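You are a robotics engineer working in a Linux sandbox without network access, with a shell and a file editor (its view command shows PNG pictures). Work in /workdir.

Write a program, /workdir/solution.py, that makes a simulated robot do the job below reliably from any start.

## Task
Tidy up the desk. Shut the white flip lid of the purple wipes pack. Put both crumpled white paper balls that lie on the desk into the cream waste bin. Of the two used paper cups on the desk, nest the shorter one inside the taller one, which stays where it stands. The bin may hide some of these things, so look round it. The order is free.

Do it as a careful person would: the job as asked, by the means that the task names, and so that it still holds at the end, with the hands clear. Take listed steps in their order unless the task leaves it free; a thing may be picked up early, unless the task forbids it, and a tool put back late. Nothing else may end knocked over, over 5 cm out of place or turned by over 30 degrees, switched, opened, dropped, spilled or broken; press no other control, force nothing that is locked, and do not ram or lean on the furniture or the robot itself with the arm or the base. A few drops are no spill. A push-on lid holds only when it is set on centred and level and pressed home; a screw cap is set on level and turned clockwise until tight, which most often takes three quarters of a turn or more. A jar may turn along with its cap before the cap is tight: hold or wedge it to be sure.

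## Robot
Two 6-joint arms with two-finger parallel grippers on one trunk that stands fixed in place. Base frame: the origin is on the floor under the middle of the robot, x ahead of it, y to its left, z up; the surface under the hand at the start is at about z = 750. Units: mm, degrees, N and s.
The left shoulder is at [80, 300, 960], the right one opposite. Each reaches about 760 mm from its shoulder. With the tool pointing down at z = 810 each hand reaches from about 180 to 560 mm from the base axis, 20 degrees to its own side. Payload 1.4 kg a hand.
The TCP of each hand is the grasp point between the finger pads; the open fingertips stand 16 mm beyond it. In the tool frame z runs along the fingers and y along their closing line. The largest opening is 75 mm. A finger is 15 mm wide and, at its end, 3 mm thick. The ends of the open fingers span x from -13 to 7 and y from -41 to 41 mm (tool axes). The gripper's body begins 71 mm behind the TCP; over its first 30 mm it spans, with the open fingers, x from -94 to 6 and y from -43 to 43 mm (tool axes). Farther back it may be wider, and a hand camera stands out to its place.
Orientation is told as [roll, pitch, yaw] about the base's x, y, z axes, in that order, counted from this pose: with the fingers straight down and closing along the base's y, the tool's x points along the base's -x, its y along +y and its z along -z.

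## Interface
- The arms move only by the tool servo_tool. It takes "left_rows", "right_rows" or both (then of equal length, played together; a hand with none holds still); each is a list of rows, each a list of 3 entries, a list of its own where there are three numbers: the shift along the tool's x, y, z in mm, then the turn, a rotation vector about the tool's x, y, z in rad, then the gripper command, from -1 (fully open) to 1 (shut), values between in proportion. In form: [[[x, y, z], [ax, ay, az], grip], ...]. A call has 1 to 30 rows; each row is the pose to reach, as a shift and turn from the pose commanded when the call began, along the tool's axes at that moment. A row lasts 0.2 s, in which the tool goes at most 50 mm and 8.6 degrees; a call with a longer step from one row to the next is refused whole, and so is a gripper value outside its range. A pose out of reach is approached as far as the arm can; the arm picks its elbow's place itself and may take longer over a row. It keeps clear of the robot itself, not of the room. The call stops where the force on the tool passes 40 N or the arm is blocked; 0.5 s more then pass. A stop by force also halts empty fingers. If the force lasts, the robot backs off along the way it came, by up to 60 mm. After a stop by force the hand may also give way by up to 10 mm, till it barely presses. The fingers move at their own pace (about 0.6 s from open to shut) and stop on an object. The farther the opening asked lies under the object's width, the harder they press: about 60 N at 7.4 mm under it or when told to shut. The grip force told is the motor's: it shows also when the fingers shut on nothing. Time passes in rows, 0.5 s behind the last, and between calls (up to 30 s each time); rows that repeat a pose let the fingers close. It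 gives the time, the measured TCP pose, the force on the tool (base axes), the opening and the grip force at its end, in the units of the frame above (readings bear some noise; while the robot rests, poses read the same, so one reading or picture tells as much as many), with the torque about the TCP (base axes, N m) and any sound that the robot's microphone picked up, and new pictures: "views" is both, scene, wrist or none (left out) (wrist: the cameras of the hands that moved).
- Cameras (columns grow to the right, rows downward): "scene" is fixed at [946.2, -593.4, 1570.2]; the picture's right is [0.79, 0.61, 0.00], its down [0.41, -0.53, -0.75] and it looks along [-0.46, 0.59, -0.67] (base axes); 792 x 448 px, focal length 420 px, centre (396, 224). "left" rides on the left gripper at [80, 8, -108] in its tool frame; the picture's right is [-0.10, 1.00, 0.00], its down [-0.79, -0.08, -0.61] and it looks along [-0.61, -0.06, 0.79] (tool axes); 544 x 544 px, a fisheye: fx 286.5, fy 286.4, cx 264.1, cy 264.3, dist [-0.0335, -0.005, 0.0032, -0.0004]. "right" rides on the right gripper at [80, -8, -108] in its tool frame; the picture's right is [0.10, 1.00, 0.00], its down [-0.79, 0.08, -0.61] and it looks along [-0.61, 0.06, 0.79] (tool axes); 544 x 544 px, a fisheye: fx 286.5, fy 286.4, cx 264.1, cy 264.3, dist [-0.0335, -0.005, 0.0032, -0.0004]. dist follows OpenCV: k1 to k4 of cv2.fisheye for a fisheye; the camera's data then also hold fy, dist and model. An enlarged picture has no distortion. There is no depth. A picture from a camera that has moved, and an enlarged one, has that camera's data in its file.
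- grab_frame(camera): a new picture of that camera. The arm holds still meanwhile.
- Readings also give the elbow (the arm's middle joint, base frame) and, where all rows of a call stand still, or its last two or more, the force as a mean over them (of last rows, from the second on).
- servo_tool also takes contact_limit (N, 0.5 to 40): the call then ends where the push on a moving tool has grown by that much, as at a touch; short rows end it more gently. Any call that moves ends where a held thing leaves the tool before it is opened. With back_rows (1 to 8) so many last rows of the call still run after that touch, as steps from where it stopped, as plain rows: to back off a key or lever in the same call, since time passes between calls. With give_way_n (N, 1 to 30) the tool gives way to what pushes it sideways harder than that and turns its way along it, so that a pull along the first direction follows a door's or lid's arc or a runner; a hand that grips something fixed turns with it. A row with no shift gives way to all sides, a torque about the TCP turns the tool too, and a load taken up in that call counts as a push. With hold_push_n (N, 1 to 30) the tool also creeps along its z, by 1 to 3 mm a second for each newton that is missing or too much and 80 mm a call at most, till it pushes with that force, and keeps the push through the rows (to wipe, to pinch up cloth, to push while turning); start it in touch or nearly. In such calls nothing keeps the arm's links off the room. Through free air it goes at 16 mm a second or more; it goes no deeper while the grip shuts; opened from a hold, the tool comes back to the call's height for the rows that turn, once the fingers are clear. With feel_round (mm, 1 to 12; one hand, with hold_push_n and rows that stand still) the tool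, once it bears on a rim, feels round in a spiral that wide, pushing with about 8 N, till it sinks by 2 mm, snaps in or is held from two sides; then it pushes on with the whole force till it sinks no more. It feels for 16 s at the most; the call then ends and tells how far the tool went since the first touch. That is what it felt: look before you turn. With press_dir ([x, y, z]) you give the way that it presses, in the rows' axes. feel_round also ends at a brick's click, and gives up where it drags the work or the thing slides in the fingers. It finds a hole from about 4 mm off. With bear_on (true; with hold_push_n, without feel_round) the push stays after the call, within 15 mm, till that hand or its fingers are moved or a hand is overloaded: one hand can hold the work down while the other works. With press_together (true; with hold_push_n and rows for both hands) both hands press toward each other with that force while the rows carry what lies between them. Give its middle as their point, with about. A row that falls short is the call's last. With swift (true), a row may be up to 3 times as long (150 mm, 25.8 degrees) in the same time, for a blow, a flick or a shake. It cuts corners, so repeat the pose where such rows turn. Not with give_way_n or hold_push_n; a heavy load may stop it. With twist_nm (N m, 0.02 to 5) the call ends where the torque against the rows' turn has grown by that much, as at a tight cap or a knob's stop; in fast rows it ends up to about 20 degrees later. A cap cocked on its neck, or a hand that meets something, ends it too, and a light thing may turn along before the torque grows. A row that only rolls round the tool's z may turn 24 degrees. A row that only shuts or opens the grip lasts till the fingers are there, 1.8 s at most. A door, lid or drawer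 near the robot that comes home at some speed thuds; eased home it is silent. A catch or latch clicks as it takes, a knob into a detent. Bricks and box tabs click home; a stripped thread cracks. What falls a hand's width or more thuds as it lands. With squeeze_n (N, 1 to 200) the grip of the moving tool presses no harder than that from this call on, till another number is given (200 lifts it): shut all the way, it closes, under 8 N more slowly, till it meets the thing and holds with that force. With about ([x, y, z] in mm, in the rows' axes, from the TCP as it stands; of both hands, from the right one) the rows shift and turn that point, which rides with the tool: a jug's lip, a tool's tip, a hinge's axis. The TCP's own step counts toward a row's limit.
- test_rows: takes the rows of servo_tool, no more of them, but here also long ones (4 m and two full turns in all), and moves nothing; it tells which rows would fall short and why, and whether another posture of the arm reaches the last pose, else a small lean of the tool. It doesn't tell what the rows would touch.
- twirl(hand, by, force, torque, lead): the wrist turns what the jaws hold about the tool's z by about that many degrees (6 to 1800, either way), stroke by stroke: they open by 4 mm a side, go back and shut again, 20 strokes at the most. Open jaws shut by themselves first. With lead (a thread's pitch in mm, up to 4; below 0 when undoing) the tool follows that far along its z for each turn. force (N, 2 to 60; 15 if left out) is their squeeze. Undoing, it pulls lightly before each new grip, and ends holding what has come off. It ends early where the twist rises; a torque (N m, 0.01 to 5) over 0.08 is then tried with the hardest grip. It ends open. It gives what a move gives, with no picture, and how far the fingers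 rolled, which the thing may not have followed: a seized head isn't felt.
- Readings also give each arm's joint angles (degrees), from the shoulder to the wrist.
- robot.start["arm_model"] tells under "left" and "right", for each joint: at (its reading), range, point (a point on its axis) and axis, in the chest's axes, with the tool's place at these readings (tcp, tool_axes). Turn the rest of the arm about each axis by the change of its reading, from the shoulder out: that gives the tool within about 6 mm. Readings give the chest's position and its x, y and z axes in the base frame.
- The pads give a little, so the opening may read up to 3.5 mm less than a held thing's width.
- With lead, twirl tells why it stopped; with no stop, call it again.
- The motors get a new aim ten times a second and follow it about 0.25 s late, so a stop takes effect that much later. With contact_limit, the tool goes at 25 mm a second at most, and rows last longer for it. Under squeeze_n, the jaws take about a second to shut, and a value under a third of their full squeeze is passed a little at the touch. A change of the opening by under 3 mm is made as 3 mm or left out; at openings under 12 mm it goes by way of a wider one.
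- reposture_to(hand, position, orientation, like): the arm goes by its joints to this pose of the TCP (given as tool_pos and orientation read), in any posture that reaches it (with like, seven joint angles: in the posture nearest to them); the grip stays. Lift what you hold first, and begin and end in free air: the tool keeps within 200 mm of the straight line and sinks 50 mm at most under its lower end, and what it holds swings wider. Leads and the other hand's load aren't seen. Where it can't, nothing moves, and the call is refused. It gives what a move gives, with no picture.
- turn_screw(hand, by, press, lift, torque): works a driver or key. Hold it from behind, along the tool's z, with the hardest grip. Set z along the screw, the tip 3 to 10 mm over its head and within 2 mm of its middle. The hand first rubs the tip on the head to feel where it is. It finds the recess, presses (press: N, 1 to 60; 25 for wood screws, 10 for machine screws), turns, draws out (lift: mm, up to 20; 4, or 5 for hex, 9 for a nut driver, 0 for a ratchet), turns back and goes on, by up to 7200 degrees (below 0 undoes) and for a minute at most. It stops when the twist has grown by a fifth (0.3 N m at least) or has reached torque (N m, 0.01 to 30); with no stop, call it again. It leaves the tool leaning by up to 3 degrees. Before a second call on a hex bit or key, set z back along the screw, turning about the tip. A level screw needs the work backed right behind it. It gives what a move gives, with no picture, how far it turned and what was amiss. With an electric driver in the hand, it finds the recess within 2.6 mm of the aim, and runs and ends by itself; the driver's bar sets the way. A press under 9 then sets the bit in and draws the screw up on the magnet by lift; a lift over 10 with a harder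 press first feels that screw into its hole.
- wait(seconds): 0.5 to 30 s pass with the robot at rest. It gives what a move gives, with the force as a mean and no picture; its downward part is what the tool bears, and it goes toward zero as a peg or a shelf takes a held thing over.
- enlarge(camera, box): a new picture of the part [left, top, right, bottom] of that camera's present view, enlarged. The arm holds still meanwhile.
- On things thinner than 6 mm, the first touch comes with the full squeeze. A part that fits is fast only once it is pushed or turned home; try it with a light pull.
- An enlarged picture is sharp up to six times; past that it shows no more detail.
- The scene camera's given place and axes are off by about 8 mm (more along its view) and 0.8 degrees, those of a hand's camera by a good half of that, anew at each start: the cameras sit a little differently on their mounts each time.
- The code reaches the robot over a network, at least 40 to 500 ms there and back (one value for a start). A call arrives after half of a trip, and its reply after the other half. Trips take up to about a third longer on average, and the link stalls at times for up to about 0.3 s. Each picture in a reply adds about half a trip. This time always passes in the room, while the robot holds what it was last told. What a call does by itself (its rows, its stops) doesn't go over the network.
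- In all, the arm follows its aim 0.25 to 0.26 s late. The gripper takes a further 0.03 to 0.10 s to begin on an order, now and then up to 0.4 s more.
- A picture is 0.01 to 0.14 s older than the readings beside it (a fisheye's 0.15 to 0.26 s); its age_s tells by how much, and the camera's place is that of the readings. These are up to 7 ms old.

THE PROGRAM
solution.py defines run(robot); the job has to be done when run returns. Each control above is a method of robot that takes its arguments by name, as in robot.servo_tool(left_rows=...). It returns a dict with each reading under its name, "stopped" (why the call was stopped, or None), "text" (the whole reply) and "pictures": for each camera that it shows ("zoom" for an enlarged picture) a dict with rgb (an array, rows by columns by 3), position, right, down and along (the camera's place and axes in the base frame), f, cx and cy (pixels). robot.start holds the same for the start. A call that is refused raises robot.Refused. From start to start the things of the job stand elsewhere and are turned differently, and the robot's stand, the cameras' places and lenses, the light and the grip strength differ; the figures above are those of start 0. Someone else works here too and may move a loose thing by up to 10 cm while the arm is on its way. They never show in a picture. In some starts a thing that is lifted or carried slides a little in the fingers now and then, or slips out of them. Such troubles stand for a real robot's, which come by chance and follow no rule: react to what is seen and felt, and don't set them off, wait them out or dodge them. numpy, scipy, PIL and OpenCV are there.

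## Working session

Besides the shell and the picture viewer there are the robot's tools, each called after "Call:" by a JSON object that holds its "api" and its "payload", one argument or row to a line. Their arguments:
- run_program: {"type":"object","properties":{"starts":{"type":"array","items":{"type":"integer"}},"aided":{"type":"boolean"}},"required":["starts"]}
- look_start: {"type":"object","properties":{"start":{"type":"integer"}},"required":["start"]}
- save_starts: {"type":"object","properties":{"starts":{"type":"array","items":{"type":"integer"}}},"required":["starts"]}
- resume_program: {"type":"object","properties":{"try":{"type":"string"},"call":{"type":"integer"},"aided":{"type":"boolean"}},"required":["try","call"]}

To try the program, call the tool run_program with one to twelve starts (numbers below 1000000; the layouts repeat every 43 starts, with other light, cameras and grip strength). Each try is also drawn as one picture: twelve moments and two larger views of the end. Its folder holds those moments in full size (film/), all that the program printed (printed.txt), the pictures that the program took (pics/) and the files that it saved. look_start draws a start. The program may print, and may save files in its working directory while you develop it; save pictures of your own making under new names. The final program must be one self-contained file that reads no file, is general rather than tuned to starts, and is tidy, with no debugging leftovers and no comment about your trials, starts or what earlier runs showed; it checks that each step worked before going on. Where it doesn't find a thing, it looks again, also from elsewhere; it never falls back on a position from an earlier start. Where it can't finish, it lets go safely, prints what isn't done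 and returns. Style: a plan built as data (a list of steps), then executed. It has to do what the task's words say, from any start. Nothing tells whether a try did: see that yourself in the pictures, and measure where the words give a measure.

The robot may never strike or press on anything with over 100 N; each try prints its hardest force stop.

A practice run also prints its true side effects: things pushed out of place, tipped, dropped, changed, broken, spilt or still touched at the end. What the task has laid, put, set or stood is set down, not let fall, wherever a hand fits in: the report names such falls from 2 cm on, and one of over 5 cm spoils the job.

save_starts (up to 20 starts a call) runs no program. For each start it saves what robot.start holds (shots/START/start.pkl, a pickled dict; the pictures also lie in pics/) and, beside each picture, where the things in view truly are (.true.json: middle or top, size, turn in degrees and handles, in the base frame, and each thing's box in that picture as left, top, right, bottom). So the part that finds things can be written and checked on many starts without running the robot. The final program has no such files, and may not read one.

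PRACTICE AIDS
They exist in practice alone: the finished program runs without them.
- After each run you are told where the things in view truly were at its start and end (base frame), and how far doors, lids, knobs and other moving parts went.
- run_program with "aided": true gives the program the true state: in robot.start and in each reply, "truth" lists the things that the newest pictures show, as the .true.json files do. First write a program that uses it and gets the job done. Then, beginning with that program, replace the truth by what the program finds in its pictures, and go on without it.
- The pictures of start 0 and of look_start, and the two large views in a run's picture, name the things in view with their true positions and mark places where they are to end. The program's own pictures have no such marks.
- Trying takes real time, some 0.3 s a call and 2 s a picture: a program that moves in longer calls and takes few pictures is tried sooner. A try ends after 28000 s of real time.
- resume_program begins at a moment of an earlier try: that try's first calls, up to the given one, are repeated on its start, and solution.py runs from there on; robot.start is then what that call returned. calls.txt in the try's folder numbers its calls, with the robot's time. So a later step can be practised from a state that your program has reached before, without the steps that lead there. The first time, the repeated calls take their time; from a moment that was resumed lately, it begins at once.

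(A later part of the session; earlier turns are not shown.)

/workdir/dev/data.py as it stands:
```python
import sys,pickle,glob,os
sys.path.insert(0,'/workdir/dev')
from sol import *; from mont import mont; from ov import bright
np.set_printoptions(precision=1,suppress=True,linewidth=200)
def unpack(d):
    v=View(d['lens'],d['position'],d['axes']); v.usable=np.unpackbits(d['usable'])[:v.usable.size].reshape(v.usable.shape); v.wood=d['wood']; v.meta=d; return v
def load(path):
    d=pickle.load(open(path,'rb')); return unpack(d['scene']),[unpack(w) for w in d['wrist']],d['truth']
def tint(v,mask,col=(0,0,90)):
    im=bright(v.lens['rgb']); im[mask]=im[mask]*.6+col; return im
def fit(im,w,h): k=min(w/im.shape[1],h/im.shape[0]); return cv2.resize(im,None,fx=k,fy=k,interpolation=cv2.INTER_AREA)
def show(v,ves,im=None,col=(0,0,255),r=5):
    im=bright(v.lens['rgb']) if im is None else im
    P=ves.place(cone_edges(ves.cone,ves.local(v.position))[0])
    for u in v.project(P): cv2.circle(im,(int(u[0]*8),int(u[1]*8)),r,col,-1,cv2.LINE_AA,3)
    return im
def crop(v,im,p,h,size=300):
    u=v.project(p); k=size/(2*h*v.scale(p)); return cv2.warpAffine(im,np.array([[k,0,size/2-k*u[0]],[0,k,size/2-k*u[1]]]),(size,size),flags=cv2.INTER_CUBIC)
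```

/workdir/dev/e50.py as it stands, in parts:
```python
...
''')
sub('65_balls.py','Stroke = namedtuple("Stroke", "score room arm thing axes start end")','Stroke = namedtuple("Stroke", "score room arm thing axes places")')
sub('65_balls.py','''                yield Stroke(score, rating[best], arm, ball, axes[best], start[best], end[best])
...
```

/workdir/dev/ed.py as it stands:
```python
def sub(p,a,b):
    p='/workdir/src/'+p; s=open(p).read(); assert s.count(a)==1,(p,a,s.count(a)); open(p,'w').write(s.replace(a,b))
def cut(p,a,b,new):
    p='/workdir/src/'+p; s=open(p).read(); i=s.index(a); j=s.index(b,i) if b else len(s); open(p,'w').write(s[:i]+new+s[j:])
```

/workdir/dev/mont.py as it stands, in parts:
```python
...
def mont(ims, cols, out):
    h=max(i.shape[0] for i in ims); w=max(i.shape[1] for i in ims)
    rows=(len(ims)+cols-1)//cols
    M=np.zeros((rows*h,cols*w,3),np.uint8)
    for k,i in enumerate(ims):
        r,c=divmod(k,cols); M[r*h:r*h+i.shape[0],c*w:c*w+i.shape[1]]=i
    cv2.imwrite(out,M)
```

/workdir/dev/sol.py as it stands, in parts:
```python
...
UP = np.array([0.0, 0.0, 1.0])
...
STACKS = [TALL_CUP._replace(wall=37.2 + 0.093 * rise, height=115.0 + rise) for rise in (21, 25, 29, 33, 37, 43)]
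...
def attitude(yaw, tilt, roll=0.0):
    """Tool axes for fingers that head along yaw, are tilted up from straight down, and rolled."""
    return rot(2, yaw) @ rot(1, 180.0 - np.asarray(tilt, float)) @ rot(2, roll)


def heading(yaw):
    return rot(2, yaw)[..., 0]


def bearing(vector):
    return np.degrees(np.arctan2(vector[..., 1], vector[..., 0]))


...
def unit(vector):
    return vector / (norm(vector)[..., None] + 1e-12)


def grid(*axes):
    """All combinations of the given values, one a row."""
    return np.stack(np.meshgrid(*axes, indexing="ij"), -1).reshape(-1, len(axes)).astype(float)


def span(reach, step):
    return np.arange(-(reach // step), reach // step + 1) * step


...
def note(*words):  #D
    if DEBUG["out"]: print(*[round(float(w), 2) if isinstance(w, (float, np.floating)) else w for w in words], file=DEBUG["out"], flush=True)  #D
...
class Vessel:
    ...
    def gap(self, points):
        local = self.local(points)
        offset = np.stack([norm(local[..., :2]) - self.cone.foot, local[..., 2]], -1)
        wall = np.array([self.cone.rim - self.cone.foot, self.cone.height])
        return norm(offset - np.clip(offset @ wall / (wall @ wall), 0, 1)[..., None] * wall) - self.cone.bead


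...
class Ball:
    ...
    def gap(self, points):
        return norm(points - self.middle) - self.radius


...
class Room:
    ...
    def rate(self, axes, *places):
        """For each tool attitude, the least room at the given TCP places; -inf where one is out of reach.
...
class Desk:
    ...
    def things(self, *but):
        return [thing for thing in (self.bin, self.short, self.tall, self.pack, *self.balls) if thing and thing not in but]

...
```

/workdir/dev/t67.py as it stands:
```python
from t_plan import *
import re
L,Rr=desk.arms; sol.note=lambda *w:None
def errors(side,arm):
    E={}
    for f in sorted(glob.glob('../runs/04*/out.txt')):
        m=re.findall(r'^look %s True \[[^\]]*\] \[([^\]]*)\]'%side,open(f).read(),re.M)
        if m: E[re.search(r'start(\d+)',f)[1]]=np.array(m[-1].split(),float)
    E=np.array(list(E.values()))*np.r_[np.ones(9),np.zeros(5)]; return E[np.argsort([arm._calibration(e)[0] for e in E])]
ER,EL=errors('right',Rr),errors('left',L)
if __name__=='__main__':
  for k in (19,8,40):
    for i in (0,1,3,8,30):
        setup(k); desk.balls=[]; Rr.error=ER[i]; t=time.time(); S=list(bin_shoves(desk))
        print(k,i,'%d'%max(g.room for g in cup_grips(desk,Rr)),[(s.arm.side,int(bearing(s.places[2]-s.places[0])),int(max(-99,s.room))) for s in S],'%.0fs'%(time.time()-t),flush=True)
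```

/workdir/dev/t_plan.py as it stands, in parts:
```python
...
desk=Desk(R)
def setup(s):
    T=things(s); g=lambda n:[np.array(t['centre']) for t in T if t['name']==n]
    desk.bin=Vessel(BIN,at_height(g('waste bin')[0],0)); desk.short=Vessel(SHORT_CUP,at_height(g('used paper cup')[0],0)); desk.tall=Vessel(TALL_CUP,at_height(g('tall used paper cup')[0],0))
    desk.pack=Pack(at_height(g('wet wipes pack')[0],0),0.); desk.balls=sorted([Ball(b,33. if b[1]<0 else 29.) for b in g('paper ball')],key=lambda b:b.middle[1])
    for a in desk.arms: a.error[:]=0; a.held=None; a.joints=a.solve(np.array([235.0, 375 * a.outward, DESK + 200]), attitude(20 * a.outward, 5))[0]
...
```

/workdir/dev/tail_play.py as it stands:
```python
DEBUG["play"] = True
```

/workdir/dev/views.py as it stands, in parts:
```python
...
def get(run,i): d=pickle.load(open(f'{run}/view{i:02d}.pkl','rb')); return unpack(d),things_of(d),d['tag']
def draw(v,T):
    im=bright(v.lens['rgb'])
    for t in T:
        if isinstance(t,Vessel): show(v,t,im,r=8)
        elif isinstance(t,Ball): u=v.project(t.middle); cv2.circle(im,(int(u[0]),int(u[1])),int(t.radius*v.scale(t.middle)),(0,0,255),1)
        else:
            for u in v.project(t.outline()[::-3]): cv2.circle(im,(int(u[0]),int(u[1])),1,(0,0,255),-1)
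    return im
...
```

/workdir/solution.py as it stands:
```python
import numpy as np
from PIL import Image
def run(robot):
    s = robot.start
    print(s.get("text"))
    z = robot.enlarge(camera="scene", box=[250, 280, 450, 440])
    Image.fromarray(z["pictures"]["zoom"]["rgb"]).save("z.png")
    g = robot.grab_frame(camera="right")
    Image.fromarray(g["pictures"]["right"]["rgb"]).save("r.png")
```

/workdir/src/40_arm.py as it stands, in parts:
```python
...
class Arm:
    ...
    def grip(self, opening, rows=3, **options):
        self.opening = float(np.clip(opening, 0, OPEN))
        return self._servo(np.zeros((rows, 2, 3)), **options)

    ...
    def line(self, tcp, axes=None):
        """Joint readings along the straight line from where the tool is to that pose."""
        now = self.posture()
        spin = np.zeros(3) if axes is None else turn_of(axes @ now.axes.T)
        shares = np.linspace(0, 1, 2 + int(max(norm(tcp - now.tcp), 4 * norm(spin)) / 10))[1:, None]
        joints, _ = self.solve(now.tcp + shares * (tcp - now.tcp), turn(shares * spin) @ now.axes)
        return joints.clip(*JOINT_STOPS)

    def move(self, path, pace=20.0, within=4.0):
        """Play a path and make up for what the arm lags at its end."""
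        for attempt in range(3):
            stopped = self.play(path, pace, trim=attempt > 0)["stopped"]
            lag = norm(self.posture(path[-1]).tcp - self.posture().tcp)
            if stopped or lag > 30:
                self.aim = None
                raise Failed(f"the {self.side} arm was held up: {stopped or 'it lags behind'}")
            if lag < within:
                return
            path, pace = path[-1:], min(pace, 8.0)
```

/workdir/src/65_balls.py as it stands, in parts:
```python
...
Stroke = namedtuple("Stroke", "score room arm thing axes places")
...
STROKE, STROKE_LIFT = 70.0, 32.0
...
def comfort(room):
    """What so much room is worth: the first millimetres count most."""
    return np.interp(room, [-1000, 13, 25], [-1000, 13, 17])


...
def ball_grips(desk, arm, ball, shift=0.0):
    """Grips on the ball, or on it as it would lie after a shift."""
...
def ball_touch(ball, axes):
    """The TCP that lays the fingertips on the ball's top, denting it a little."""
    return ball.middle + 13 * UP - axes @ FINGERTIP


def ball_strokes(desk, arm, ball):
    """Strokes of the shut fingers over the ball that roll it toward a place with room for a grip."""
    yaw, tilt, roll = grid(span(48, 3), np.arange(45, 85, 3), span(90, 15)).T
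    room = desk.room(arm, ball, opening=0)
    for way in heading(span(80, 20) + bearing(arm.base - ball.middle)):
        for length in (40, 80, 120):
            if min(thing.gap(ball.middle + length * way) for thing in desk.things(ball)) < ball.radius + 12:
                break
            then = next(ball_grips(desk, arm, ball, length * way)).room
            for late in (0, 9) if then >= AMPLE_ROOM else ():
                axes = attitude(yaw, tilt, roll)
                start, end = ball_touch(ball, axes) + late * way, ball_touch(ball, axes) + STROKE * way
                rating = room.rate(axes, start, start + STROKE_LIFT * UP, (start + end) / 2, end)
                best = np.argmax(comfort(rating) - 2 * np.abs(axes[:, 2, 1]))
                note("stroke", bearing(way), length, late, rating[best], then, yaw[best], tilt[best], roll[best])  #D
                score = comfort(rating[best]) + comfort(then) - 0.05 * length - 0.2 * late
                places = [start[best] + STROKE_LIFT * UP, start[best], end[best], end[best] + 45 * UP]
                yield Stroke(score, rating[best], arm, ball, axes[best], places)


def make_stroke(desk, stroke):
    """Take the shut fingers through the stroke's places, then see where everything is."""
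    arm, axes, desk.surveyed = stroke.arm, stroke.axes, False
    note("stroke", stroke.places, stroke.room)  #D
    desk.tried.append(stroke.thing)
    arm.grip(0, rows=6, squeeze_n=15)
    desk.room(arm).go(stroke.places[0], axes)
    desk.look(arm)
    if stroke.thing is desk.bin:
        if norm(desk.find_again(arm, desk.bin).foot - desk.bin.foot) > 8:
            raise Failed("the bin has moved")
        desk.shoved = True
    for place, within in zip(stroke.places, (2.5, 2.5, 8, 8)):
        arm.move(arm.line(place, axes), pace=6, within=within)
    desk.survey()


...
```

```bash
cd /workdir/dev; python3 - <<'EOF'
from ed import *
cut('65_balls.py','def ball_strokes(','def make_stroke(','''def ball_prospects(desk, arm, ball, way):
    """For each length that the ball can roll that way, the room that a grip on it would then have."""
    for length in (40, 80, 120):
        there = ball.middle + length * way
        if any(thing.gap(there) < min(thing.gap(ball.middle), ball.radius + 12) for thing in desk.things(ball)):
            return
        yield length, next(ball_grips(desk, arm, ball, length * way)).room


def ball_strokes(desk, arm, ball):
    """Strokes of the shut fingers over the ball that roll it toward a place with room for a grip.

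    A ball yields away from the fingertips, so these best come down behind its top."""
    axes = attitude(*grid(span(48, 3), np.arange(45, 85, 3), span(90, 15)).T)
    room, inward, touch = desk.room(arm, ball, opening=0), bearing(arm.base - ball.middle), ball_touch(ball, axes)
    for way in heading(span(100, 20) + inward):
        prospects = [comfort(then) - 0.05 * length for length, then in ball_prospects(desk, arm, ball, way) if then >= 8]
        for behind in (14, 7, 0, -9) if prospects else ():
            start, end = touch - behind * unit(way + heading(inward)), touch + STROKE * way
            rating = room.rate(axes, start, start + STROKE_LIFT * UP, (start + end) / 2, end)
            best = np.argmax(comfort(rating) - 2 * np.abs(axes[:, 2, 1]))
            note("stroke", bearing(way), behind, rating[best], max(prospects), bearing(axes[best, :, 2]), np.degrees(np.arccos(-axes[best, 2, 2])), np.degrees(np.arcsin(axes[best, 2, 1]))) if rating[best] > 0 else 0  #D
            places = [start[best] + STROKE_LIFT * UP, start[best], end[best], end[best] + 45 * UP]
            yield Stroke(comfort(rating[best]) + max(prospects) + 0.3 * behind, rating[best], arm, ball, axes[best], places)


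''')
sub('65_balls.py','''    for place, within in zip(stroke.places, (2.5, 2.5, 8, 8)):
        arm.move(arm.line(place, axes), pace=6, within=within)
''','''    for place, within in zip(stroke.places, (2.5, 2.5, 8 if stroke.thing is desk.bin else 60, 8)):
        arm.move(arm.line(place, axes), pace=6, within=within)
''')
sub('40_arm.py','if stopped or lag > 30:','if stopped or lag > max(30, within):')
EOF
bash build.sh tail_play.py 2>&1 | tail -3; cat build.sh; cat > t71.py <<'EOF'
from t67 import *
np.set_printoptions(precision=1,suppress=True,linewidth=160)
def show(*w):
    if w[0]=='stroke': print('   ',*[round(float(x),1) for x in w[1:]])
sol.note=show
def go(k,ball=None,err=None,cup=None):
    setup(k); Rr.error=np.array(err if err is not None else ER[4]).copy()
    desk.short=None; desk.tall=Vessel(STACKS[2],desk.tall.foot if cup is None else np.array(cup)); b=desk.balls[0]
    if ball is not None: b=desk.balls[0]=Ball(np.array(ball),31.)
    print(k,b.middle,desk.tall.foot); t=time.time()
    S=list(ball_strokes(desk,Rr,b))
    for lr in (12,8,4,1):
        s=max([s for s in S if s.room>=lr],key=lambda s:s.score,default=None)
        if s: print('  best',lr,s.places[1],s.places[2],s.room,'%.0fs'%(time.time()-t)); break
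e=[-0.1,0.6,-1.2,-4.9,-1.8,2.5,0.1,0.2,0.3,4.2,-0.6,1.1,0.1,-0.2]
go(9,[778.6,-301,772.4],e,[690.5,-280.7,750]); go(9,[751.6,-302.8,772.4],e,[690.5,-280.7,750]); go(1)
EOF
python3 t71.py
```

```text
cat: tail_play.py: No such file or directory
#!/bin/bash
# build.sh [tail files]: solution.py = src/* + tails ; dev/sol.py = src/* only
cd /workdir; cat src/*.py > dev/sol.py; cat src/*.py "$@" > solution.py; python3 -m py_compile solution.py
9 [ 778.6 -301.   772.4] [ 690.5 -280.7  750. ]
    -140.1 0.0 1.8 7.0 15.0 81.0 81.0
    -140.1 -9.0 6.8 7.0 18.0 81.0 81.0
    -120.1 0.0 1.8 9.1 15.0 81.0 81.0
    -120.1 -9.0 8.3 9.1 18.0 78.0 78.0
  best 8 [ 758.2 -311.1  788.3] [ 730.9 -367.2  788.3] 8.281254952564765 1s
9 [ 751.6 -302.8  772.4] [ 690.5 -280.7  750. ]
    -120.2 14.0 0.2 10.9 21.0 81.0 81.0
    -120.2 7.0 5.0 10.9 24.0 81.0 81.0
    -120.2 0.0 5.4 10.9 27.0 81.0 72.6
    -120.2 -9.0 9.0 10.9 27.0 81.0 81.0
  best 8 [ 732.1 -314.9  787.6] [ 704.7 -370.9  787.6] 8.988353385129052 1s
1 [ 722. -348.  773.] [ 627. -309.  750.]
    -144.2 14.0 13.6 10.5 30.0 69.0 41.3
    -144.2 7.0 20.0 10.5 33.0 72.0 55.5
    -144.2 0.0 25.0 10.5 33.0 69.0 54.0
    -144.2 -9.0 27.1 10.5 33.0 66.0 52.3
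    -124.2 14.0 14.1 11.0 30.0 66.0 40.2
    -124.2 7.0 19.8 11.0 33.0 72.0 55.5
    -124.2 0.0 23.7 11.0 33.0 69.0 54.0
    -124.2 -9.0 26.2 11.0 30.0 69.0 54.0
    -104.2 14.0 13.3 13.0 33.0 69.0 41.3
    -104.2 7.0 14.7 13.0 30.0 75.0 56.8
    -104.2 0.0 21.0 13.0 30.0 69.0 54.0
    -104.2 -9.0 24.9 13.0 27.0 72.0 55.5
    -84.2 14.0 3.4 5.6 27.0 78.0 57.9
    -84.2 7.0 6.4 5.6 24.0 75.0 56.8
    -84.2 0.0 12.9 5.6 24.0 75.0 56.8
    -84.2 -9.0 19.8 5.6 24.0 72.0 55.5
  best 12 [ 723.3 -347.6  792. ] [ 694.8 -423.7  792. ] 13.324198141299796 5s
```

```bash
cd /workdir; bash dev/build.sh dev/tail_play.py; cat dev/tail_play.py; python3 -c "
f=lambda k,b:b+(k-b)%43
print([f(9,b) for b in (111000,222000,333000,444000)],[f(1,b) for b in (112000,223000,334000,445000)])"
```

```text
DEBUG["play"] = True
[111035, 222018, 333001, 444027] [112016, 223042, 334025, 445008]
```

Call:
{"api": "run_program", "payload": {
  "starts": [111035,222018,333001,112016,223042,334025]
}}

```text
start 111035: the program ran to its end; ended at 414 s after 251 calls; force stops 0; side effects: none; picture: runs/058_start111035/film.png
truly, at the start (base frame, mm): wipes lid middle [710.0, 204.0, 845.0], turned to 100.0 degrees (shut 0.0, open 150.0); paper ball middle [772.0, -298.0, 773.0]; waste bin middle [503.0, -56.0, 878.0], turned 67.0 degrees; paper ball middle [537.0, 205.0, 768.0]; used paper cup middle [535.0, -347.0, 799.0], turned -23.0 degrees; tall used paper cup middle [687.0, -276.0, 808.0], turned 22.0 degrees; wet wipe middle [710.0, 170.0, 799.0], its own corners [[642.0, 132.0, 798.0], [643.0, 203.0, 802.0], [778.0, 203.0, 802.0], [777.0, 132.0, 798.0]], 36% lying open; wet wipes pack middle [710.0, 170.0, 781.0], turned -90.0 degrees
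truly, at the end (base frame, mm): wipes lid middle [710.0, 169.0, 816.0], turned to -0.0 degrees (shut 0.0, open 150.0); paper ball middle [687.0, -349.0, 778.0]; waste bin middle [503.0, -56.0, 878.0], turned 67.0 degrees; used paper cup middle [684.0, -273.0, 849.0], turned -17.0 degrees; tall used paper cup middle [684.0, -273.0, 808.0], turned 19.0 degrees
truly, parts that move: wipes lid turns from 0 (shut) to 150 (open) degrees: 100 at the start, -0 to 100 on the way, -0 at the end; small notebook cover turns from 0 (shut) to 175 (open) degrees: -0 at the start, -0 to -0 on the way, -0 at the end; earbud case lid turns from 0 (shut) to 105 (open) degrees: -0 at the start, -0 to -0 on the way, -0 at the end; forward arrow key slides from 0 (shut) to 1 (open) mm: -0 at the start, -0 to -0 on the way, -0 at the end; ctrl key slides from 0 (shut) to 1 (open) mm: -0 at the start, -0 to -0 on the way, -0 at the end; fn key slides from 0 (shut) to 1 (open) mm: -0 at the start, -0 to -0 on the way, -0 at the end; click pad slides from 0 (shut) to 1 (open) mm: -0 at the start, -0 to -0 on the way, -0 at the end; lock key slides from 0 (shut) to 1 (open) mm: -0 at the start, -0 to -0 on the way, -0 at the end
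Could not put the other paper ball into the bin this time: there is too little room at a paper ball.
Could not put the other paper ball into the bin this time: there is too little room at a paper ball.
Could not put the other paper ball into the bin this time: there is too little room at a paper ball.
Could not put the other paper ball into the bin this time: there is too little room at a paper ball.
Could not put the other paper ball into the bin this time: there is too little room at a paper ball.
Could not put the other paper ball into the bin this time: there is too little room at a paper ball.
Could not put the other paper ball into the bin this time: there is too little room at a paper ball.
Could not put the other paper ball into the bin this time: there is too little room at a paper ball.
Could not put the other paper ball into the bin this time: there is too little room at a paper ball.
Not done: put the other paper ball into the bin.

start 222018: the program ran to its end; ended at 442 s after 225 calls; force stops 0; side effects: none; picture: runs/058_start222018/film.png
truly, at the start (base frame, mm): wipes lid middle [710.0, 204.0, 845.0], turned to 100.0 degrees (shut 0.0, open 150.0); paper ball middle [772.0, -298.0, 773.0]; waste bin middle [503.0, -56.0, 878.0], turned 67.0 degrees; paper ball middle [537.0, 205.0, 768.0]; used paper cup middle [535.0, -347.0, 799.0], turned -23.0 degrees; tall used paper cup middle [687.0, -276.0, 808.0], turned 22.0 degrees; wet wipe middle [710.0, 170.0, 799.0], its own corners [[642.0, 132.0, 798.0], [643.0, 203.0, 802.0], [778.0, 203.0, 802.0], [777.0, 132.0, 798.0]], 36% lying open; wet wipes pack middle [710.0, 170.0, 781.0], turned -90.0 degrees; charging plug middle [715.0, -469.0, 754.0], turned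 90.0 degrees
truly, at the end (base frame, mm): wipes lid middle [710.0, 169.0, 816.0], turned to -0.0 degrees (shut 0.0, open 150.0); paper ball middle [479.0, -97.0, 777.0]; waste bin middle [503.0, -56.0, 878.0], turned 67.0 degrees; used paper cup middle [687.0, -276.0, 844.0], turned -23.0 degrees; tall used paper cup middle [687.0, -276.0, 808.0], turned 22.0 degrees
truly, parts that move: wipes lid turns from 0 (shut) to 150 (open) degrees: 100 at the start, -0 to 100 on the way, -0 at the end; small notebook cover turns from 0 (shut) to 175 (open) degrees: -0 at the start, -0 to -0 on the way, -0 at the end; earbud case lid turns from 0 (shut) to 105 (open) degrees: -0 at the start, -0 to -0 on the way, -0 at the end; ctrl key slides from 0 (shut) to 1 (open) mm: -0 at the start, -0 to -0 on the way, -0 at the end; fn key slides from 0 (shut) to 1 (open) mm: -0 at the start, -0 to -0 on the way, -0 at the end; click pad slides from 0 (shut) to 1 (open) mm: -0 at the start, -0 to -0 on the way, -0 at the end; lock key slides from 0 (shut) to 1 (open) mm: -0 at the start, -0 to -0 on the way, -0 at the end; shift key slides from 0 (shut) to 1 (open) mm: -0 at the start, -0 to -0 on the way, -0 at the end
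Could not put the other paper ball into the bin this time: there is too little room at a paper ball.
Could not put the other paper ball into the bin this time: there is too little room at a paper ball.
Could not put the other paper ball into the bin this time: there is too little room at a paper ball.
Could not put the other paper ball into the bin this time: there is too little room at a paper ball.
Could not put the other paper ball into the bin this time: the right fingers are empty.
The desk is tidy.

start 333001: the program ran to its end; ended at 375 s after 232 calls; force stops 0; side effects: none; picture: runs/058_start333001/film.png
truly, at the start (base frame, mm): wipes lid middle [710.0, 204.0, 845.0], turned to 100.0 degrees (shut 0.0, open 150.0); paper ball middle [772.0, -298.0, 773.0]; waste bin middle [503.0, -56.0, 878.0], turned 67.0 degrees; paper ball middle [537.0, 205.0, 768.0]; used paper cup middle [535.0, -347.0, 799.0], turned -23.0 degrees; tall used paper cup middle [687.0, -276.0, 808.0], turned 22.0 degrees; binned tissue middle [502.0, -72.0, 765.0], its own corners [[527.0, -120.0, 795.0], [595.0, -54.0, 760.0], [469.0, -38.0, 786.0], [419.0, -95.0, 754.0]], 71% lying open; wet wipe middle [710.0, 170.0, 799.0], its own corners [[642.0, 132.0, 798.0], [643.0, 203.0, 802.0], [778.0, 203.0, 802.0], [777.0, 132.0, 798.0]], 36% lying open; wet wipes pack middle [710.0, 170.0, 781.0], turned -90.0 degrees; charging plug middle [715.0, -469.0, 754.0], turned 90.0 degrees
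truly, at the end (base frame, mm): wipes lid middle [710.0, 169.0, 816.0], turned to -0.0 degrees (shut 0.0, open 150.0); paper ball middle [499.0, -117.0, 777.0]; waste bin middle [503.0, -56.0, 878.0], turned 67.0 degrees; paper ball middle [457.0, -43.0, 772.0]; used paper cup middle [688.0, -276.0, 843.0], turned -23.0 degrees; tall used paper cup middle [688.0, -276.0, 808.0], turned 22.0 degrees; binned tissue middle [503.0, -73.0, 760.0], its own corners [[522.0, -127.0, 784.0], [596.0, -51.0, 761.0], [468.0, -39.0, 755.0], [421.0, -98.0, 754.0]], 75% lying open
truly, parts that move: wipes lid turns from 0 (shut) to 150 (open) degrees: 100 at the start, -0 to 100 on the way, -0 at the end; small notebook cover turns from 0 (shut) to 175 (open) degrees: -0 at the start, -0 to -0 on the way, -0 at the end; earbud case lid turns from 0 (shut) to 105 (open) degrees: -0 at the start, -0 to -0 on the way, -0 at the end; click pad slides from 0 (shut) to 1 (open) mm: -0 at the start, -0 to -0 on the way, -0 at the end; space key slides from 0 (shut) to 1 (open) mm: -0 at the start, -0 to -0 on the way, -0 at the end; ctrl key slides from 0 (shut) to 1 (open) mm: -0 at the start, -0 to -0 on the way, -0 at the end; fn key slides from 0 (shut) to 1 (open) mm: -0 at the start, -0 to -0 on the way, -0 at the end; shift key slides from 0 (shut) to 1 (open) mm: -0 at the start, -0 to -0 on the way, -0 at the end
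Could not put the other paper ball into the bin this time: there is too little room at a paper ball.
Could not put the other paper ball into the bin this time: there is too little room at a paper ball.
Could not put the other paper ball into the bin this time: there is too little room at a paper ball.
Could not put the other paper ball into the bin this time: there is too little room at a paper ball.
The desk is tidy.

start 112016: the program ran to its end; ended at 258 s after 155 calls; force stops 0; side effects: none; picture: runs/058_start112016/film.png
truly, at the start (base frame, mm): wipes lid middle [660.0, 154.0, 845.0], turned to 100.0 degrees (shut 0.0, open 150.0); paper ball middle [722.0, -348.0, 773.0]; waste bin middle [539.0, -101.0, 878.0], turned 177.0 degrees; paper ball middle [487.0, 155.0, 768.0]; used paper cup middle [455.0, -365.0, 799.0], turned 170.0 degrees; tall used paper cup middle [627.0, -309.0, 808.0], turned 34.0 degrees; wet wipe middle [660.0, 120.0, 799.0], its own corners [[592.0, 82.0, 798.0], [593.0, 153.0, 802.0], [728.0, 153.0, 802.0], [727.0, 82.0, 798.0]], 36% lying open; wet wipes pack middle [660.0, 120.0, 781.0], turned -90.0 degrees; charging plug middle [665.0, -519.0, 754.0], turned 90.0 degrees
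truly, at the end (base frame, mm): wipes lid middle [661.0, 119.0, 816.0], turned to -0.0 degrees (shut 0.0, open 150.0); waste bin middle [539.0, -101.0, 878.0], turned 177.0 degrees; used paper cup middle [627.0, -309.0, 849.0], turned -133.0 degrees; tall used paper cup middle [627.0, -309.0, 808.0], turned 33.0 degrees
truly, parts that move: wipes lid turns from 0 (shut) to 150 (open) degrees: 100 at the start, -0 to 100 on the way, -0 at the end; small notebook cover turns from 0 (shut) to 175 (open) degrees: -0 at the start, -0 to -0 on the way, -0 at the end; earbud case lid turns from 0 (shut) to 105 (open) degrees: -0 at the start, -0 to -0 on the way, -0 at the end; click pad slides from 0 (shut) to 1 (open) mm: -0 at the start, -0 to -0 on the way, -0 at the end; second shift key slides from 0 (shut) to 1 (open) mm: -0 at the start, -0 to -0 on the way, -0 at the end; enter key slides from 0 (shut) to 1 (open) mm: -0 at the start, -0 to -0 on the way, -0 at the end; ctrl key slides from 0 (shut) to 1 (open) mm: -0 at the start, -0 to -0 on the way, -0 at the end; shift key slides from 0 (shut) to 1 (open) mm: -0 at the start, -0 to -0 on the way, -0 at the end
Could not put the other paper ball into the bin this time: there is too little room at a paper ball.
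The desk is tidy.

start 223042: the program ran to its end; ended at 254 s after 156 calls; force stops 0; side effects: none; picture: runs/058_start223042/film.png
truly, at the start (base frame, mm): wipes lid middle [660.0, 154.0, 845.0], turned to 100.0 degrees (shut 0.0, open 150.0); paper ball middle [722.0, -348.0, 773.0]; waste bin middle [539.0, -101.0, 878.0], turned 177.0 degrees; paper ball middle [487.0, 155.0, 768.0]; used paper cup middle [455.0, -365.0, 799.0], turned 170.0 degrees; tall used paper cup middle [627.0, -309.0, 808.0], turned 34.0 degrees; discarded note middle [506.0, -123.0, 754.0], its own corners [[524.0, -73.0, 754.0], [455.0, -106.0, 754.0], [488.0, -174.0, 754.0], [557.0, -141.0, 754.0]], 100% lying open; binned tissue middle [555.0, -97.0, 765.0], its own corners [[592.0, -57.0, 795.0], [505.0, -15.0, 760.0], [533.0, -138.0, 785.0], [605.0, -166.0, 754.0]], 71% lying open; wet wipe middle [660.0, 120.0, 799.0], its own corners [[592.0, 82.0, 798.0], [593.0, 153.0, 802.0], [728.0, 153.0, 802.0], [727.0, 82.0, 798.0]], 36% lying open; wet wipes pack middle [660.0, 120.0, 781.0], turned -90.0 degrees; charging plug middle [665.0, -519.0, 754.0], turned 90.0 degrees
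truly, at the end (base frame, mm): wipes lid middle [660.0, 119.0, 816.0], turned to -0.0 degrees (shut 0.0, open 150.0); paper ball middle [492.0, -146.0, 787.0]; waste bin middle [539.0, -101.0, 878.0], turned 177.0 degrees; paper ball middle [519.0, -89.0, 772.0]; used paper cup middle [627.0, -309.0, 843.0], turned 146.0 degrees; tall used paper cup middle [627.0, -309.0, 808.0], turned 34.0 degrees; discarded note middle [510.0, -127.0, 754.0], its own corners [[527.0, -76.0, 754.0], [459.0, -110.0, 754.0], [493.0, -178.0, 754.0], [561.0, -144.0, 754.0]], 100% lying open
truly, parts that move: wipes lid turns from 0 (shut) to 150 (open) degrees: 100 at the start, -0 to 100 on the way, -0 at the end; small notebook cover turns from 0 (shut) to 175 (open) degrees: -0 at the start, -0 to -0 on the way, -0 at the end; earbud case lid turns from 0 (shut) to 105 (open) degrees: -0 at the start, -0 to -0 on the way, -0 at the end; click pad slides from 0 (shut) to 1 (open) mm: -0 at the start, -0 to -0 on the way, -0 at the end; second shift key slides from 0 (shut) to 1 (open) mm: -0 at the start, -0 to -0 on the way, -0 at the end; enter key slides from 0 (shut) to 1 (open) mm: -0 at the start, -0 to -0 on the way, -0 at the end; shift key slides from 0 (shut) to 1 (open) mm: -0 at the start, -0 to -0 on the way, -0 at the end; caps key slides from 0 (shut) to 1 (open) mm: -0 at the start, -0 to -0 on the way, -0 at the end
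Could not put the other paper ball into the bin this time: there is too little room at a paper ball.
The desk is tidy.

start 334025: the program ran to its end; ended at 343 s after 169 calls; force stops 0; side effects: none; picture: runs/058_start334025/film.png
truly, at the start (base frame, mm): wipes lid middle [660.0, 154.0, 845.0], turned to 100.0 degrees (shut 0.0, open 150.0); paper ball middle [722.0, -348.0, 773.0]; waste bin middle [539.0, -101.0, 878.0], turned 177.0 degrees; paper ball middle [487.0, 155.0, 768.0]; used paper cup middle [455.0, -365.0, 799.0], turned 170.0 degrees; tall used paper cup middle [627.0, -309.0, 808.0], turned 34.0 degrees; discarded note middle [506.0, -123.0, 754.0], its own corners [[524.0, -73.0, 754.0], [455.0, -106.0, 754.0], [488.0, -174.0, 754.0], [557.0, -141.0, 754.0]], 100% lying open; binned tissue middle [555.0, -97.0, 765.0], its own corners [[592.0, -57.0, 795.0], [505.0, -15.0, 760.0], [533.0, -138.0, 785.0], [605.0, -166.0, 754.0]], 71% lying open; wet wipe middle [660.0, 120.0, 799.0], its own corners [[592.0, 82.0, 798.0], [593.0, 153.0, 802.0], [728.0, 153.0, 802.0], [727.0, 82.0, 798.0]], 36% lying open; wet wipes pack middle [660.0, 120.0, 781.0], turned -90.0 degrees; charging plug middle [665.0, -519.0, 754.0], turned 90.0 degrees
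truly, at the end (base frame, mm): wipes lid middle [663.0, 118.0, 816.0], turned to -0.0 degrees (shut 0.0, open 150.0); paper ball middle [490.0, -144.0, 783.0]; waste bin middle [539.0, -101.0, 878.0], turned 177.0 degrees; paper ball middle [517.0, -89.0, 772.0]; used paper cup middle [627.0, -309.0, 849.0], turned 159.0 degrees; tall used paper cup middle [627.0, -309.0, 808.0], turned 34.0 degrees; discarded note middle [508.0, -125.0, 754.0], its own corners [[525.0, -75.0, 754.0], [457.0, -108.0, 754.0], [490.0, -176.0, 754.0], [558.0, -143.0, 754.0]], 100% lying open
truly, parts that move: wipes lid turns from 0 (shut) to 150 (open) degrees: 100 at the start, -0 to 100 on the way, -0 at the end; small notebook cover turns from 0 (shut) to 175 (open) degrees: -0 at the start, -0 to -0 on the way, -0 at the end; earbud case lid turns from 0 (shut) to 105 (open) degrees: -0 at the start, -0 to -0 on the way, -0 at the end; click pad slides from 0 (shut) to 1 (open) mm: -0 at the start, -0 to -0 on the way, -0 at the end; second shift key slides from 0 (shut) to 1 (open) mm: -0 at the start, -0 to -0 on the way, -0 at the end; enter key slides from 0 (shut) to 1 (open) mm: -0 at the start, -0 to -0 on the way, -0 at the end; space key slides from 0 (shut) to 1 (open) mm: -0 at the start, -0 to -0 on the way, -0 at the end; ctrl key slides from 0 (shut) to 1 (open) mm: -0 at the start, -0 to -0 on the way, -0 at the end
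Could not put the other paper ball into the bin this time: there is too little room at a paper ball.
Could not put the other paper ball into the bin this time: there is too little room at a paper ball.
The desk is tidy.
```

```bash
cd /workdir/runs; for d in 058_start111035 058_start222018 058_start333001 058_start112016 058_start223042 058_start334025; do echo "#### $d"; grep -E '^stroke \[|^survey|FAILED|END|^== put the other|^gripped|^seen' $d/out.txt | sed -e 's/array//g' -e "s/('Vessel', ([^)]*))//g" -e "s/('Pack', ([^)]*))//g" -e 's/put the other paper ball into the bin//' | awk '/^stroke/{p=1} p' | sed -E 's/stroke \[\(\[[^]]*\]\), (\(\[[^]]*\]\)), (\(\[[^]]*\]\)), \(\[[^]]*\]\)\]/S \1 \2/' | cut -c1-130; done
```

```text
#### 058_start111035
S ([ 758.9, -311. ,  787.7]) ([ 723.4, -371.4,  787.7]) 5.16
survey []    ('Ball', ([ 765.7, -318.2,  771.8]))
S ([ 752.8, -323.2,  787.7]) ([ 716.3, -382.9,  787.7]) 12.25
survey []    ('Ball', ([ 747.3, -363.6,  771.8]))
S ([ 748.6, -365.1,  790.5]) ([ 667. , -384. ,  790.5]) 25.33
survey []    ('Ball', ([ 685.3, -353.3,  771.8]))
seen [23.6 17.3  0. ] -inf
seen [-13.6  34.9   0. ] -10.32
FAILED  there is too little room at a paper ball 
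survey []    ('Ball', ([ 685.3, -353.3,  771.8]))
==  4
seen [25.7 19.   0. ] -inf
FAILED  there is too little room at a paper ball 
survey []    ('Ball', ([ 685.3, -353.3,  771.8]))
==  1
seen [25.3 17.7  0. ] -inf
seen [-16.6  37.3   0. ] -13.24
FAILED  there is too little room at a paper ball 
survey []    ('Ball', ([ 685.3, -353.3,  771.8]))
==  1
seen [27.6 18.4  0. ] -inf
seen [-13.9  34.    0. ] -10.52
FAILED  there is too little room at a paper ball 
survey []    ('Ball', ([ 685.3, -353.3,  771.8]))
==  1
seen [25.4 18.3  0. ] -inf
seen [-11.5  34.1   0. ] -10.62
FAILED  there is too little room at a paper ball 
survey []    ('Ball', ([ 685.3, -353.3,  771.8]))
END [''] 50.58 247
#### 058_start222018
S ([ 757.8, -330.1,  787. ]) ([ 729. , -385.4,  787. ]) 5.38
survey []    ('Ball', ([ 765.1, -337. ,  771.1]))
S ([ 752.6, -342.7,  787. ]) ([ 714.4, -401.4,  787. ]) 16.04
survey []    ('Ball', ([ 743. , -381.2,  771.8]))
seen [ 0.1 -1.   0. ] 5.74
gripped 17.5
FAILED  the right fingers are empty 
survey []    ('Ball', ([ 715.2, -422.4,  771.8]))
==  4
seen [-5.2  0.7  0. ] 14.64
gripped 37.5
survey []   
END [] 37.5 231
#### 058_start333001
S ([ 736.3, -309.3,  787.7]) ([ 709.2, -365.5,  787.7]) 10.69
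survey []    ('Ball', ([ 756.3, -298.5,  771.8]))
FAILED  there is too little room at a paper ball 
==  8
FAILED  there is too little room at a paper ball 
==  4
S ([ 735.9, -308.6,  787.4]) ([ 708.8, -364.8,  787.4]) 4.53
survey []    ('Ball', ([ 723. , -332.8,  769.8]))
S ([ 723. , -332. ,  786.4]) ([ 672.6, -397.2,  786.4]) 25.61
survey []    ('Ball', ([ 725.3, -345.8,  772.4]))
S ([ 725.8, -343.7,  791.5]) ([ 674.2, -407.9,  791.5]) 25.03
survey []    ('Ball', ([ 699. , -390.1,  770.5]))
seen [-1.7 10.9  0. ] 2.56
seen [-0.5 -5.1  0. ] 14.4
gripped 35.0
survey []   
END [] 43.8 247
#### 058_start112016
S ([ 724.3, -344.1,  791.2]) ([ 696.3, -420.3,  791.2]) 16.29
survey []    ('Ball', ([ 681.2, -395. ,  771.8]))
seen [5.1 2.  0. ] 19.33
gripped 33.1
survey []   
END [] 30.85 210
#### 058_start223042
S ([ 722.6, -331.3,  790.5]) ([ 696. , -408.1,  790.5]) 18.59
survey []    ('Ball', ([ 684.7, -384.8,  771.8]))
seen [-1.2  2.8  0. ] 16.36
gripped 31.1
survey []   
END [] 31.14 209
#### 058_start334025
S ([ 739.6, -341.3,  791.8]) ([ 712. , -417.7,  791.8]) 20.72
survey []    ('Ball', ([ 694.1, -384.7,  771.8]))
seen [33.4 25.8  0. ] -inf
seen [19.8 24.9  0. ] -inf
FAILED  there is too little room at a paper ball 
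survey []    ('Ball', ([ 694.1, -384.7,  771.8]))
==  8
seen [5.9 4.7 0. ] 5.96
gripped 39.6
survey []   
END [] 32.76 210
```

```bash
cd /workdir/dev; cat views.py; grep -nE "^\[view .* ball\]|^paper|^seen" ../runs/058_start111035/out.txt | head -20; grep -nE "^\[view .* ball\]|^paper|^seen" ../runs/058_start334025/out.txt; grep -nE "^\[view .* ball\]|^paper|^seen" ../runs/058_start333001/out.txt; grep -n "def facing" -A10 ../src/30_find.py; grep -n "def without" -A12 ../src/20_view.py; grep -n "def creased" -B1 -A14 ../src/20_view.py
```

```text
# views.py RUN [indices or tag] : montage of saved views with the fitted things
from data import *
import sol
def things_of(d):
    out=[]
    for n,k in d['things']:
        if 'cone' in k: k=dict(k,cone=Cone(*k['cone']))
        out.append(getattr(sol,n)(**k))
    return out
def get(run,i): d=pickle.load(open(f'{run}/view{i:02d}.pkl','rb')); return unpack(d),things_of(d),d['tag']
def draw(v,T):
    im=bright(v.lens['rgb'])
    for t in T:
        if isinstance(t,Vessel): show(v,t,im,r=8)
        elif isinstance(t,Ball): u=v.project(t.middle); cv2.circle(im,(int(u[0]),int(u[1])),int(t.radius*v.scale(t.middle)),(0,0,255),1)
        else:
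            for u in v.project(t.outline()[::-3]): cv2.circle(im,(int(u[0]),int(u[1])),1,(0,0,255),-1)
    return im
if __name__=='__main__':
    run=sys.argv[1]; S=int(os.environ.get('S',400)); n=len(glob.glob(run+'/view*.pkl')); ims=[]
    for i in range(n):
        v,T,tag=get(run,i)
        if sys.argv[2:] and str(i) not in sys.argv[2:] and tag not in sys.argv[2:]: continue
        im=fit(draw(v,T),S,S); cv2.putText(im,f'{i} {tag}',(4,18),0,.6,(0,255,255),2); ims.append(im)
    mont(ims,min(len(ims),1600//S),'/workdir/dev/a.png')
21:paper [ 0 -2] 2347 0.99 [3.5 4.3] -0.88
22:[view 6 ball]
23:seen [ 1.1 -0.2  0. ] 17.14
177:paper [-8 24] 2285 0.82 [2.5 3.7] -0.21
178:[view 39 ball]
179:seen [23.6 17.3  0. ] -inf
184:paper [30 16] 2305 0.78 [2.4 3.5] -0.27
185:[view 41 ball]
186:seen [-13.6  34.9   0. ] -10.32
200:paper [-9 26] 2285 0.81 [2.5 3.7] -0.22
201:[view 44 ball]
202:seen [25.7 19.   0. ] -inf
217:paper [-9 25] 2285 0.79 [2.4 3.4] -0.22
218:[view 47 ball]
219:seen [25.3 17.7  0. ] -inf
223:paper [34 16] 2268 0.71 [2.3 3.5] -0.27
224:[view 49 ball]
225:seen [-16.6  37.3   0. ] -13.24
239:paper [-11  26] 2289 0.79 [2.5 3.7] -0.23
240:[view 52 ball]
22:paper [ 0 -3] 2329 0.98 [3.4 4.2] -0.84
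23:[view 6 ball]
24:seen [0. 0. 0.] 18.86
139:paper [ 5 34] 2325 0.57 [2.1 3.3] -0.25
140:[view 35 ball]
141:seen [33.4 25.8  0. ] -inf
146:paper [14 32] 2294 0.54 [2.1 3.3] -0.15
147:[view 37 ball]
148:seen [19.8 24.9  0. ] -inf
162:paper [1 3] 2353 0.99 [1.  2.1] -0.3
163:[view 40 ball]
164:seen [5.9 4.7 0. ] 5.96
21:paper [ 1 -4] 2345 0.99 [3.1 3.9] -0.87
22:[view 6 ball]
23:seen [-0.8  1.2  0. ] 18.98
182:paper [11 -4] 2061 0.83 [2.2 3.5] -0.21
183:[view 41 ball]
184:seen [-1.7 10.9  0. ] 2.56
190:paper [-5 -4] 2065 0.76 [2.2 3.5] -0.21
191:[view 43 ball]
192:seen [-0.5 -5.1  0. ] 14.4
158:def facing(view, place, reach, layers):
159-    """Two axes across the line of sight at that place, and those layers of the view on a square there."""
160-    ray = unit(place - view.position)
161-    sideways = unit(np.cross(UP, ray))
162-    axes = np.array([sideways, np.cross(ray, sideways)])
163-    pixels = view.project(place + grid(span(reach, 1), span(reach, 1)) @ axes).reshape(2 * reach + 1, -1, 2)
164-    return axes, [sample(layer.astype(np.float32), pixels) for layer in layers]
165-
166-
167-def fit_paper(view, near):
168-    """The round patch of crumpled paper with the desk round it by that place, as a ball at the same distance, or None."""
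71:    def without(self, things, grow=3.0):
72-        """The same view, in which the pixels of those things are of no use."""
73-        view = copy(self)
74-        view.usable = self.usable.copy()
75-        for thing in things:
76-            view.usable[self.outline_mask(thing.outline(grow)) > 0] = 0
77-        return view
78-
79-    @cached_property
80-    def light(self):
81-        return np.log(blur(self.rgb.mean(2, dtype=np.float32), 0.6) + 4)
82-
83-    @cached_property
117-    @cached_property
118:    def creased(self):
119-        """How much the light changes in the direction in which it changes least."""
120-        down, right = np.gradient(blur(self.light, 0.7))
121-        a, b, c = (blur(product, 3.0) for product in (down * down, down * right, right * right))
122-        return np.sqrt(np.maximum((a + c) / 2 - np.hypot((a - c) / 2, b), 0))
123-
124-    @cached_property
125-    def purple(self):
126-        return self.white & (self.colour[..., 1] < -0.065) & (self.colour[..., 0] < -0.27)
127-
128-
129-def sample(image, pixels, order=1):
130-    return map_coordinates(image, [pixels[..., 1], pixels[..., 0]], order=order, mode="nearest")
131-
132-
```

```bash
cd /workdir/dev; cat > t72.py <<'EOF'
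from views import *
ims=[]
for run,idx in (('058_start111035',(39,41)),('058_start334025',(35,37,40)),('058_start333001',(41,43)),('058_start222018',None)):
    run='../runs/'+run
    if idx is None: idx=[i for i in range(len(glob.glob(run+'/view*.pkl'))) if get(run,i)[2]=='ball'][1:2]
    for i in idx:
        v,T,tag=get(run,i); im=fit(draw(v,T),400,400); cv2.putText(im,f'{run[-6:]} {i} {tag}',(4,18),0,.6,(0,255,255),2); ims.append(im)
mont(ims,4,'/workdir/dev/a.png')
EOF
python3 t72.py
```

```text
(no output)
```

View /workdir/dev/a.png

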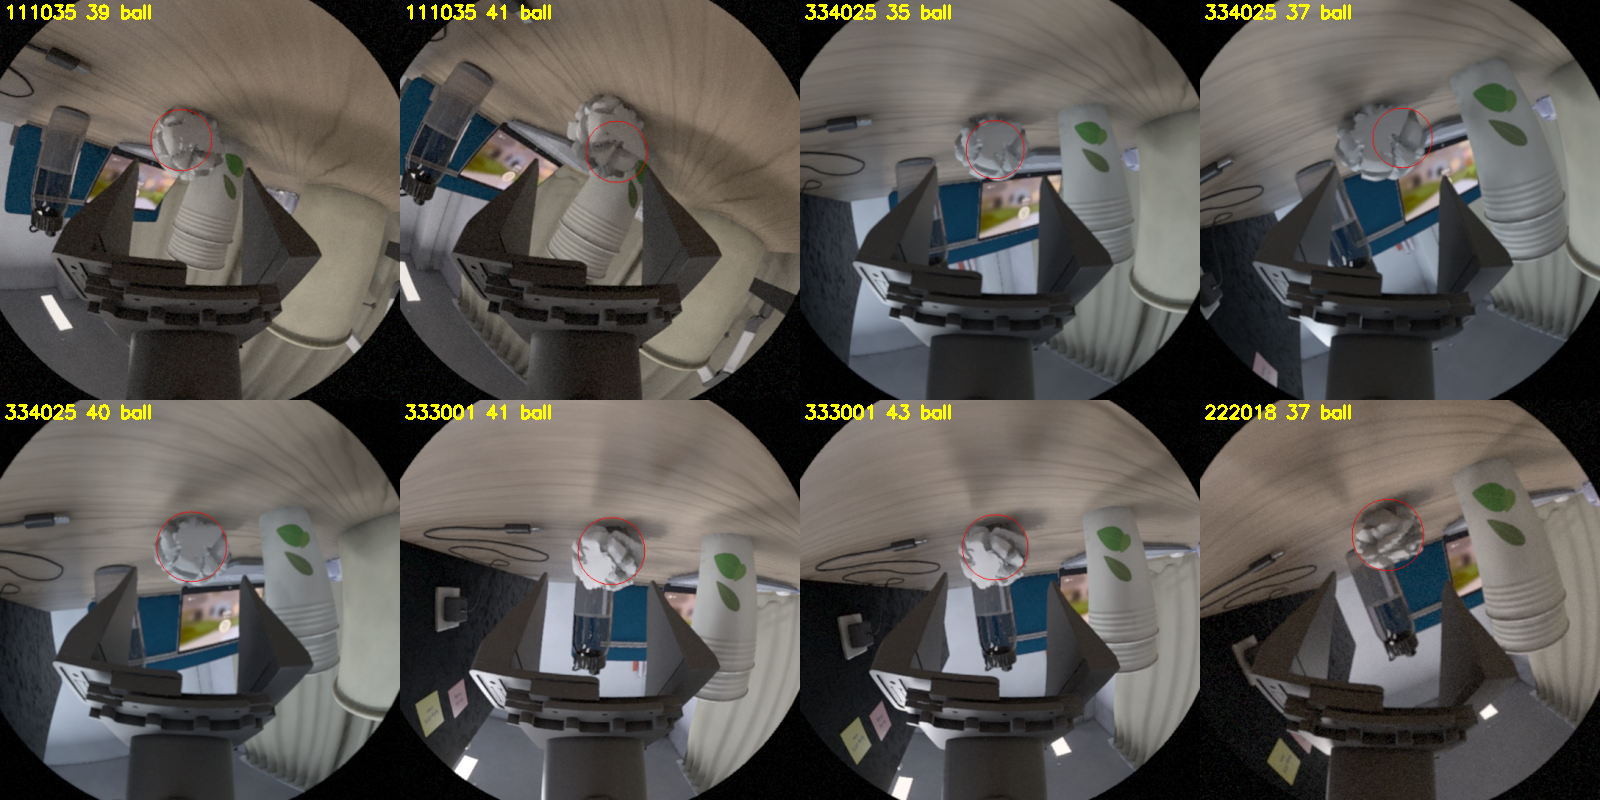

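```bash
cd /workdir/dev; sed -n 79,124p ../src/20_view.py; cat data.py | head -40; grep -l "sight_ball" t*.py; cat ../runs/0[45]*/out.txt | grep '^paper' | wc -l; cat ../runs/0[45]*/out.txt | grep '^paper' | awk '{for(i=1;i<=NF;i++) if($i ~ /^[0-9]{3,4}$/) {print $(i+1); break}}' | sort -n | head -30 | tr '\n' ' '
```

```text
    @cached_property
    def light(self):
        return np.log(blur(self.rgb.mean(2, dtype=np.float32), 0.6) + 4)

    @cached_property
    def slopes(self):
        return np.gradient(blur(self.light, 1.0))[::-1]

    @cached_property
    def colour(self):
        """Warmth, greenness and brightness, as logarithms and counted from the desk's own."""
        red, green, blue = (np.log(blur(self.rgb[..., k].astype(np.float32), 1.1) + 2) for k in range(3))
        colour = np.dstack([red - blue, green - (red + blue) / 2, (red + green + blue) / 3])
        colour -= self.wood
        return colour

    def wood_colour(self):
        """The colour of the desk as this camera shows it: on the work area, the warm one that is least green."""
        rows, columns = np.nonzero(self.usable[::3, ::3])
        places = self.on_plane(3 * np.c_[columns, rows], 0)[:, :2]
        on_desk = ((places > WORK_AREA[0]) & (places < WORK_AREA[1])).all(1)
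        colours = self.colour[3 * rows[on_desk], 3 * columns[on_desk]] + self.wood
        colours = colours[colours[:, 2] > np.median(colours[:, 2]) - 0.5]
        colours = colours[colours[:, 0] > np.percentile(colours[:, 0], 80) - 0.1]
        colours = colours[colours[:, 1] < np.percentile(colours[:, 1], 15) + 0.03]
        return np.median(colours, 0)

    @cached_property
    def bare(self):
        """The pixels that show the bare desk."""
        warmth, green, bright = (blur(self.colour[..., k], 1.0) for k in range(3))
        return (warmth > -0.14) & (np.abs(green) < 0.036) & (bright > -1.0)

    @cached_property
    def white(self):
        warmth, green, bright = np.moveaxis(self.colour, -1, 0)
        return (warmth < -0.14) & (warmth > -0.62) & (green < 0.03) & (bright > -0.7)

    @cached_property
    def creased(self):
        """How much the light changes in the direction in which it changes least."""
        down, right = np.gradient(blur(self.light, 0.7))
        a, b, c = (blur(product, 3.0) for product in (down * down, down * right, right * right))
        return np.sqrt(np.maximum((a + c) / 2 - np.hypot((a - c) / 2, b), 0))

    @cached_property
import sys,pickle,glob,os
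sys.path.insert(0,'/workdir/dev')
from sol import *; from mont import mont; from ov import bright
np.set_printoptions(precision=1,suppress=True,linewidth=200)
def unpack(d):
    v=View(d['lens'],d['position'],d['axes']); v.usable=np.unpackbits(d['usable'])[:v.usable.size].reshape(v.usable.shape); v.wood=d['wood']; v.meta=d; return v
def load(path):
    d=pickle.load(open(path,'rb')); return unpack(d['scene']),[unpack(w) for w in d['wrist']],d['truth']
def tint(v,mask,col=(0,0,90)):
    im=bright(v.lens['rgb']); im[mask]=im[mask]*.6+col; return im
def fit(im,w,h): k=min(w/im.shape[1],h/im.shape[0]); return cv2.resize(im,None,fx=k,fy=k,interpolation=cv2.INTER_AREA)
def show(v,ves,im=None,col=(0,0,255),r=5):
    im=bright(v.lens['rgb']) if im is None else im
    P=ves.place(cone_edges(ves.cone,ves.local(v.position))[0])
    for u in v.project(P): cv2.circle(im,(int(u[0]*8),int(u[1]*8)),r,col,-1,cv2.LINE_AA,3)
    return im
def crop(v,im,p,h,size=300):
    u=v.project(p); k=size/(2*h*v.scale(p)); return cv2.warpAffine(im,np.array([[k,0,size/2-k*u[0]],[0,k,size/2-k*u[1]]]),(size,size),flags=cv2.INTER_CUBIC)
t15.py
t41.py
190
0.34 0.38 0.42 0.47 0.48 0.49 0.49 0.5 0.51 0.52 0.53 0.54 0.57 0.6 0.64 0.64 0.65 0.65 0.66 0.67 0.67 0.68 0.7 0.71 0.72 0.73 0.75 0.75 0.75 0.76 
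```

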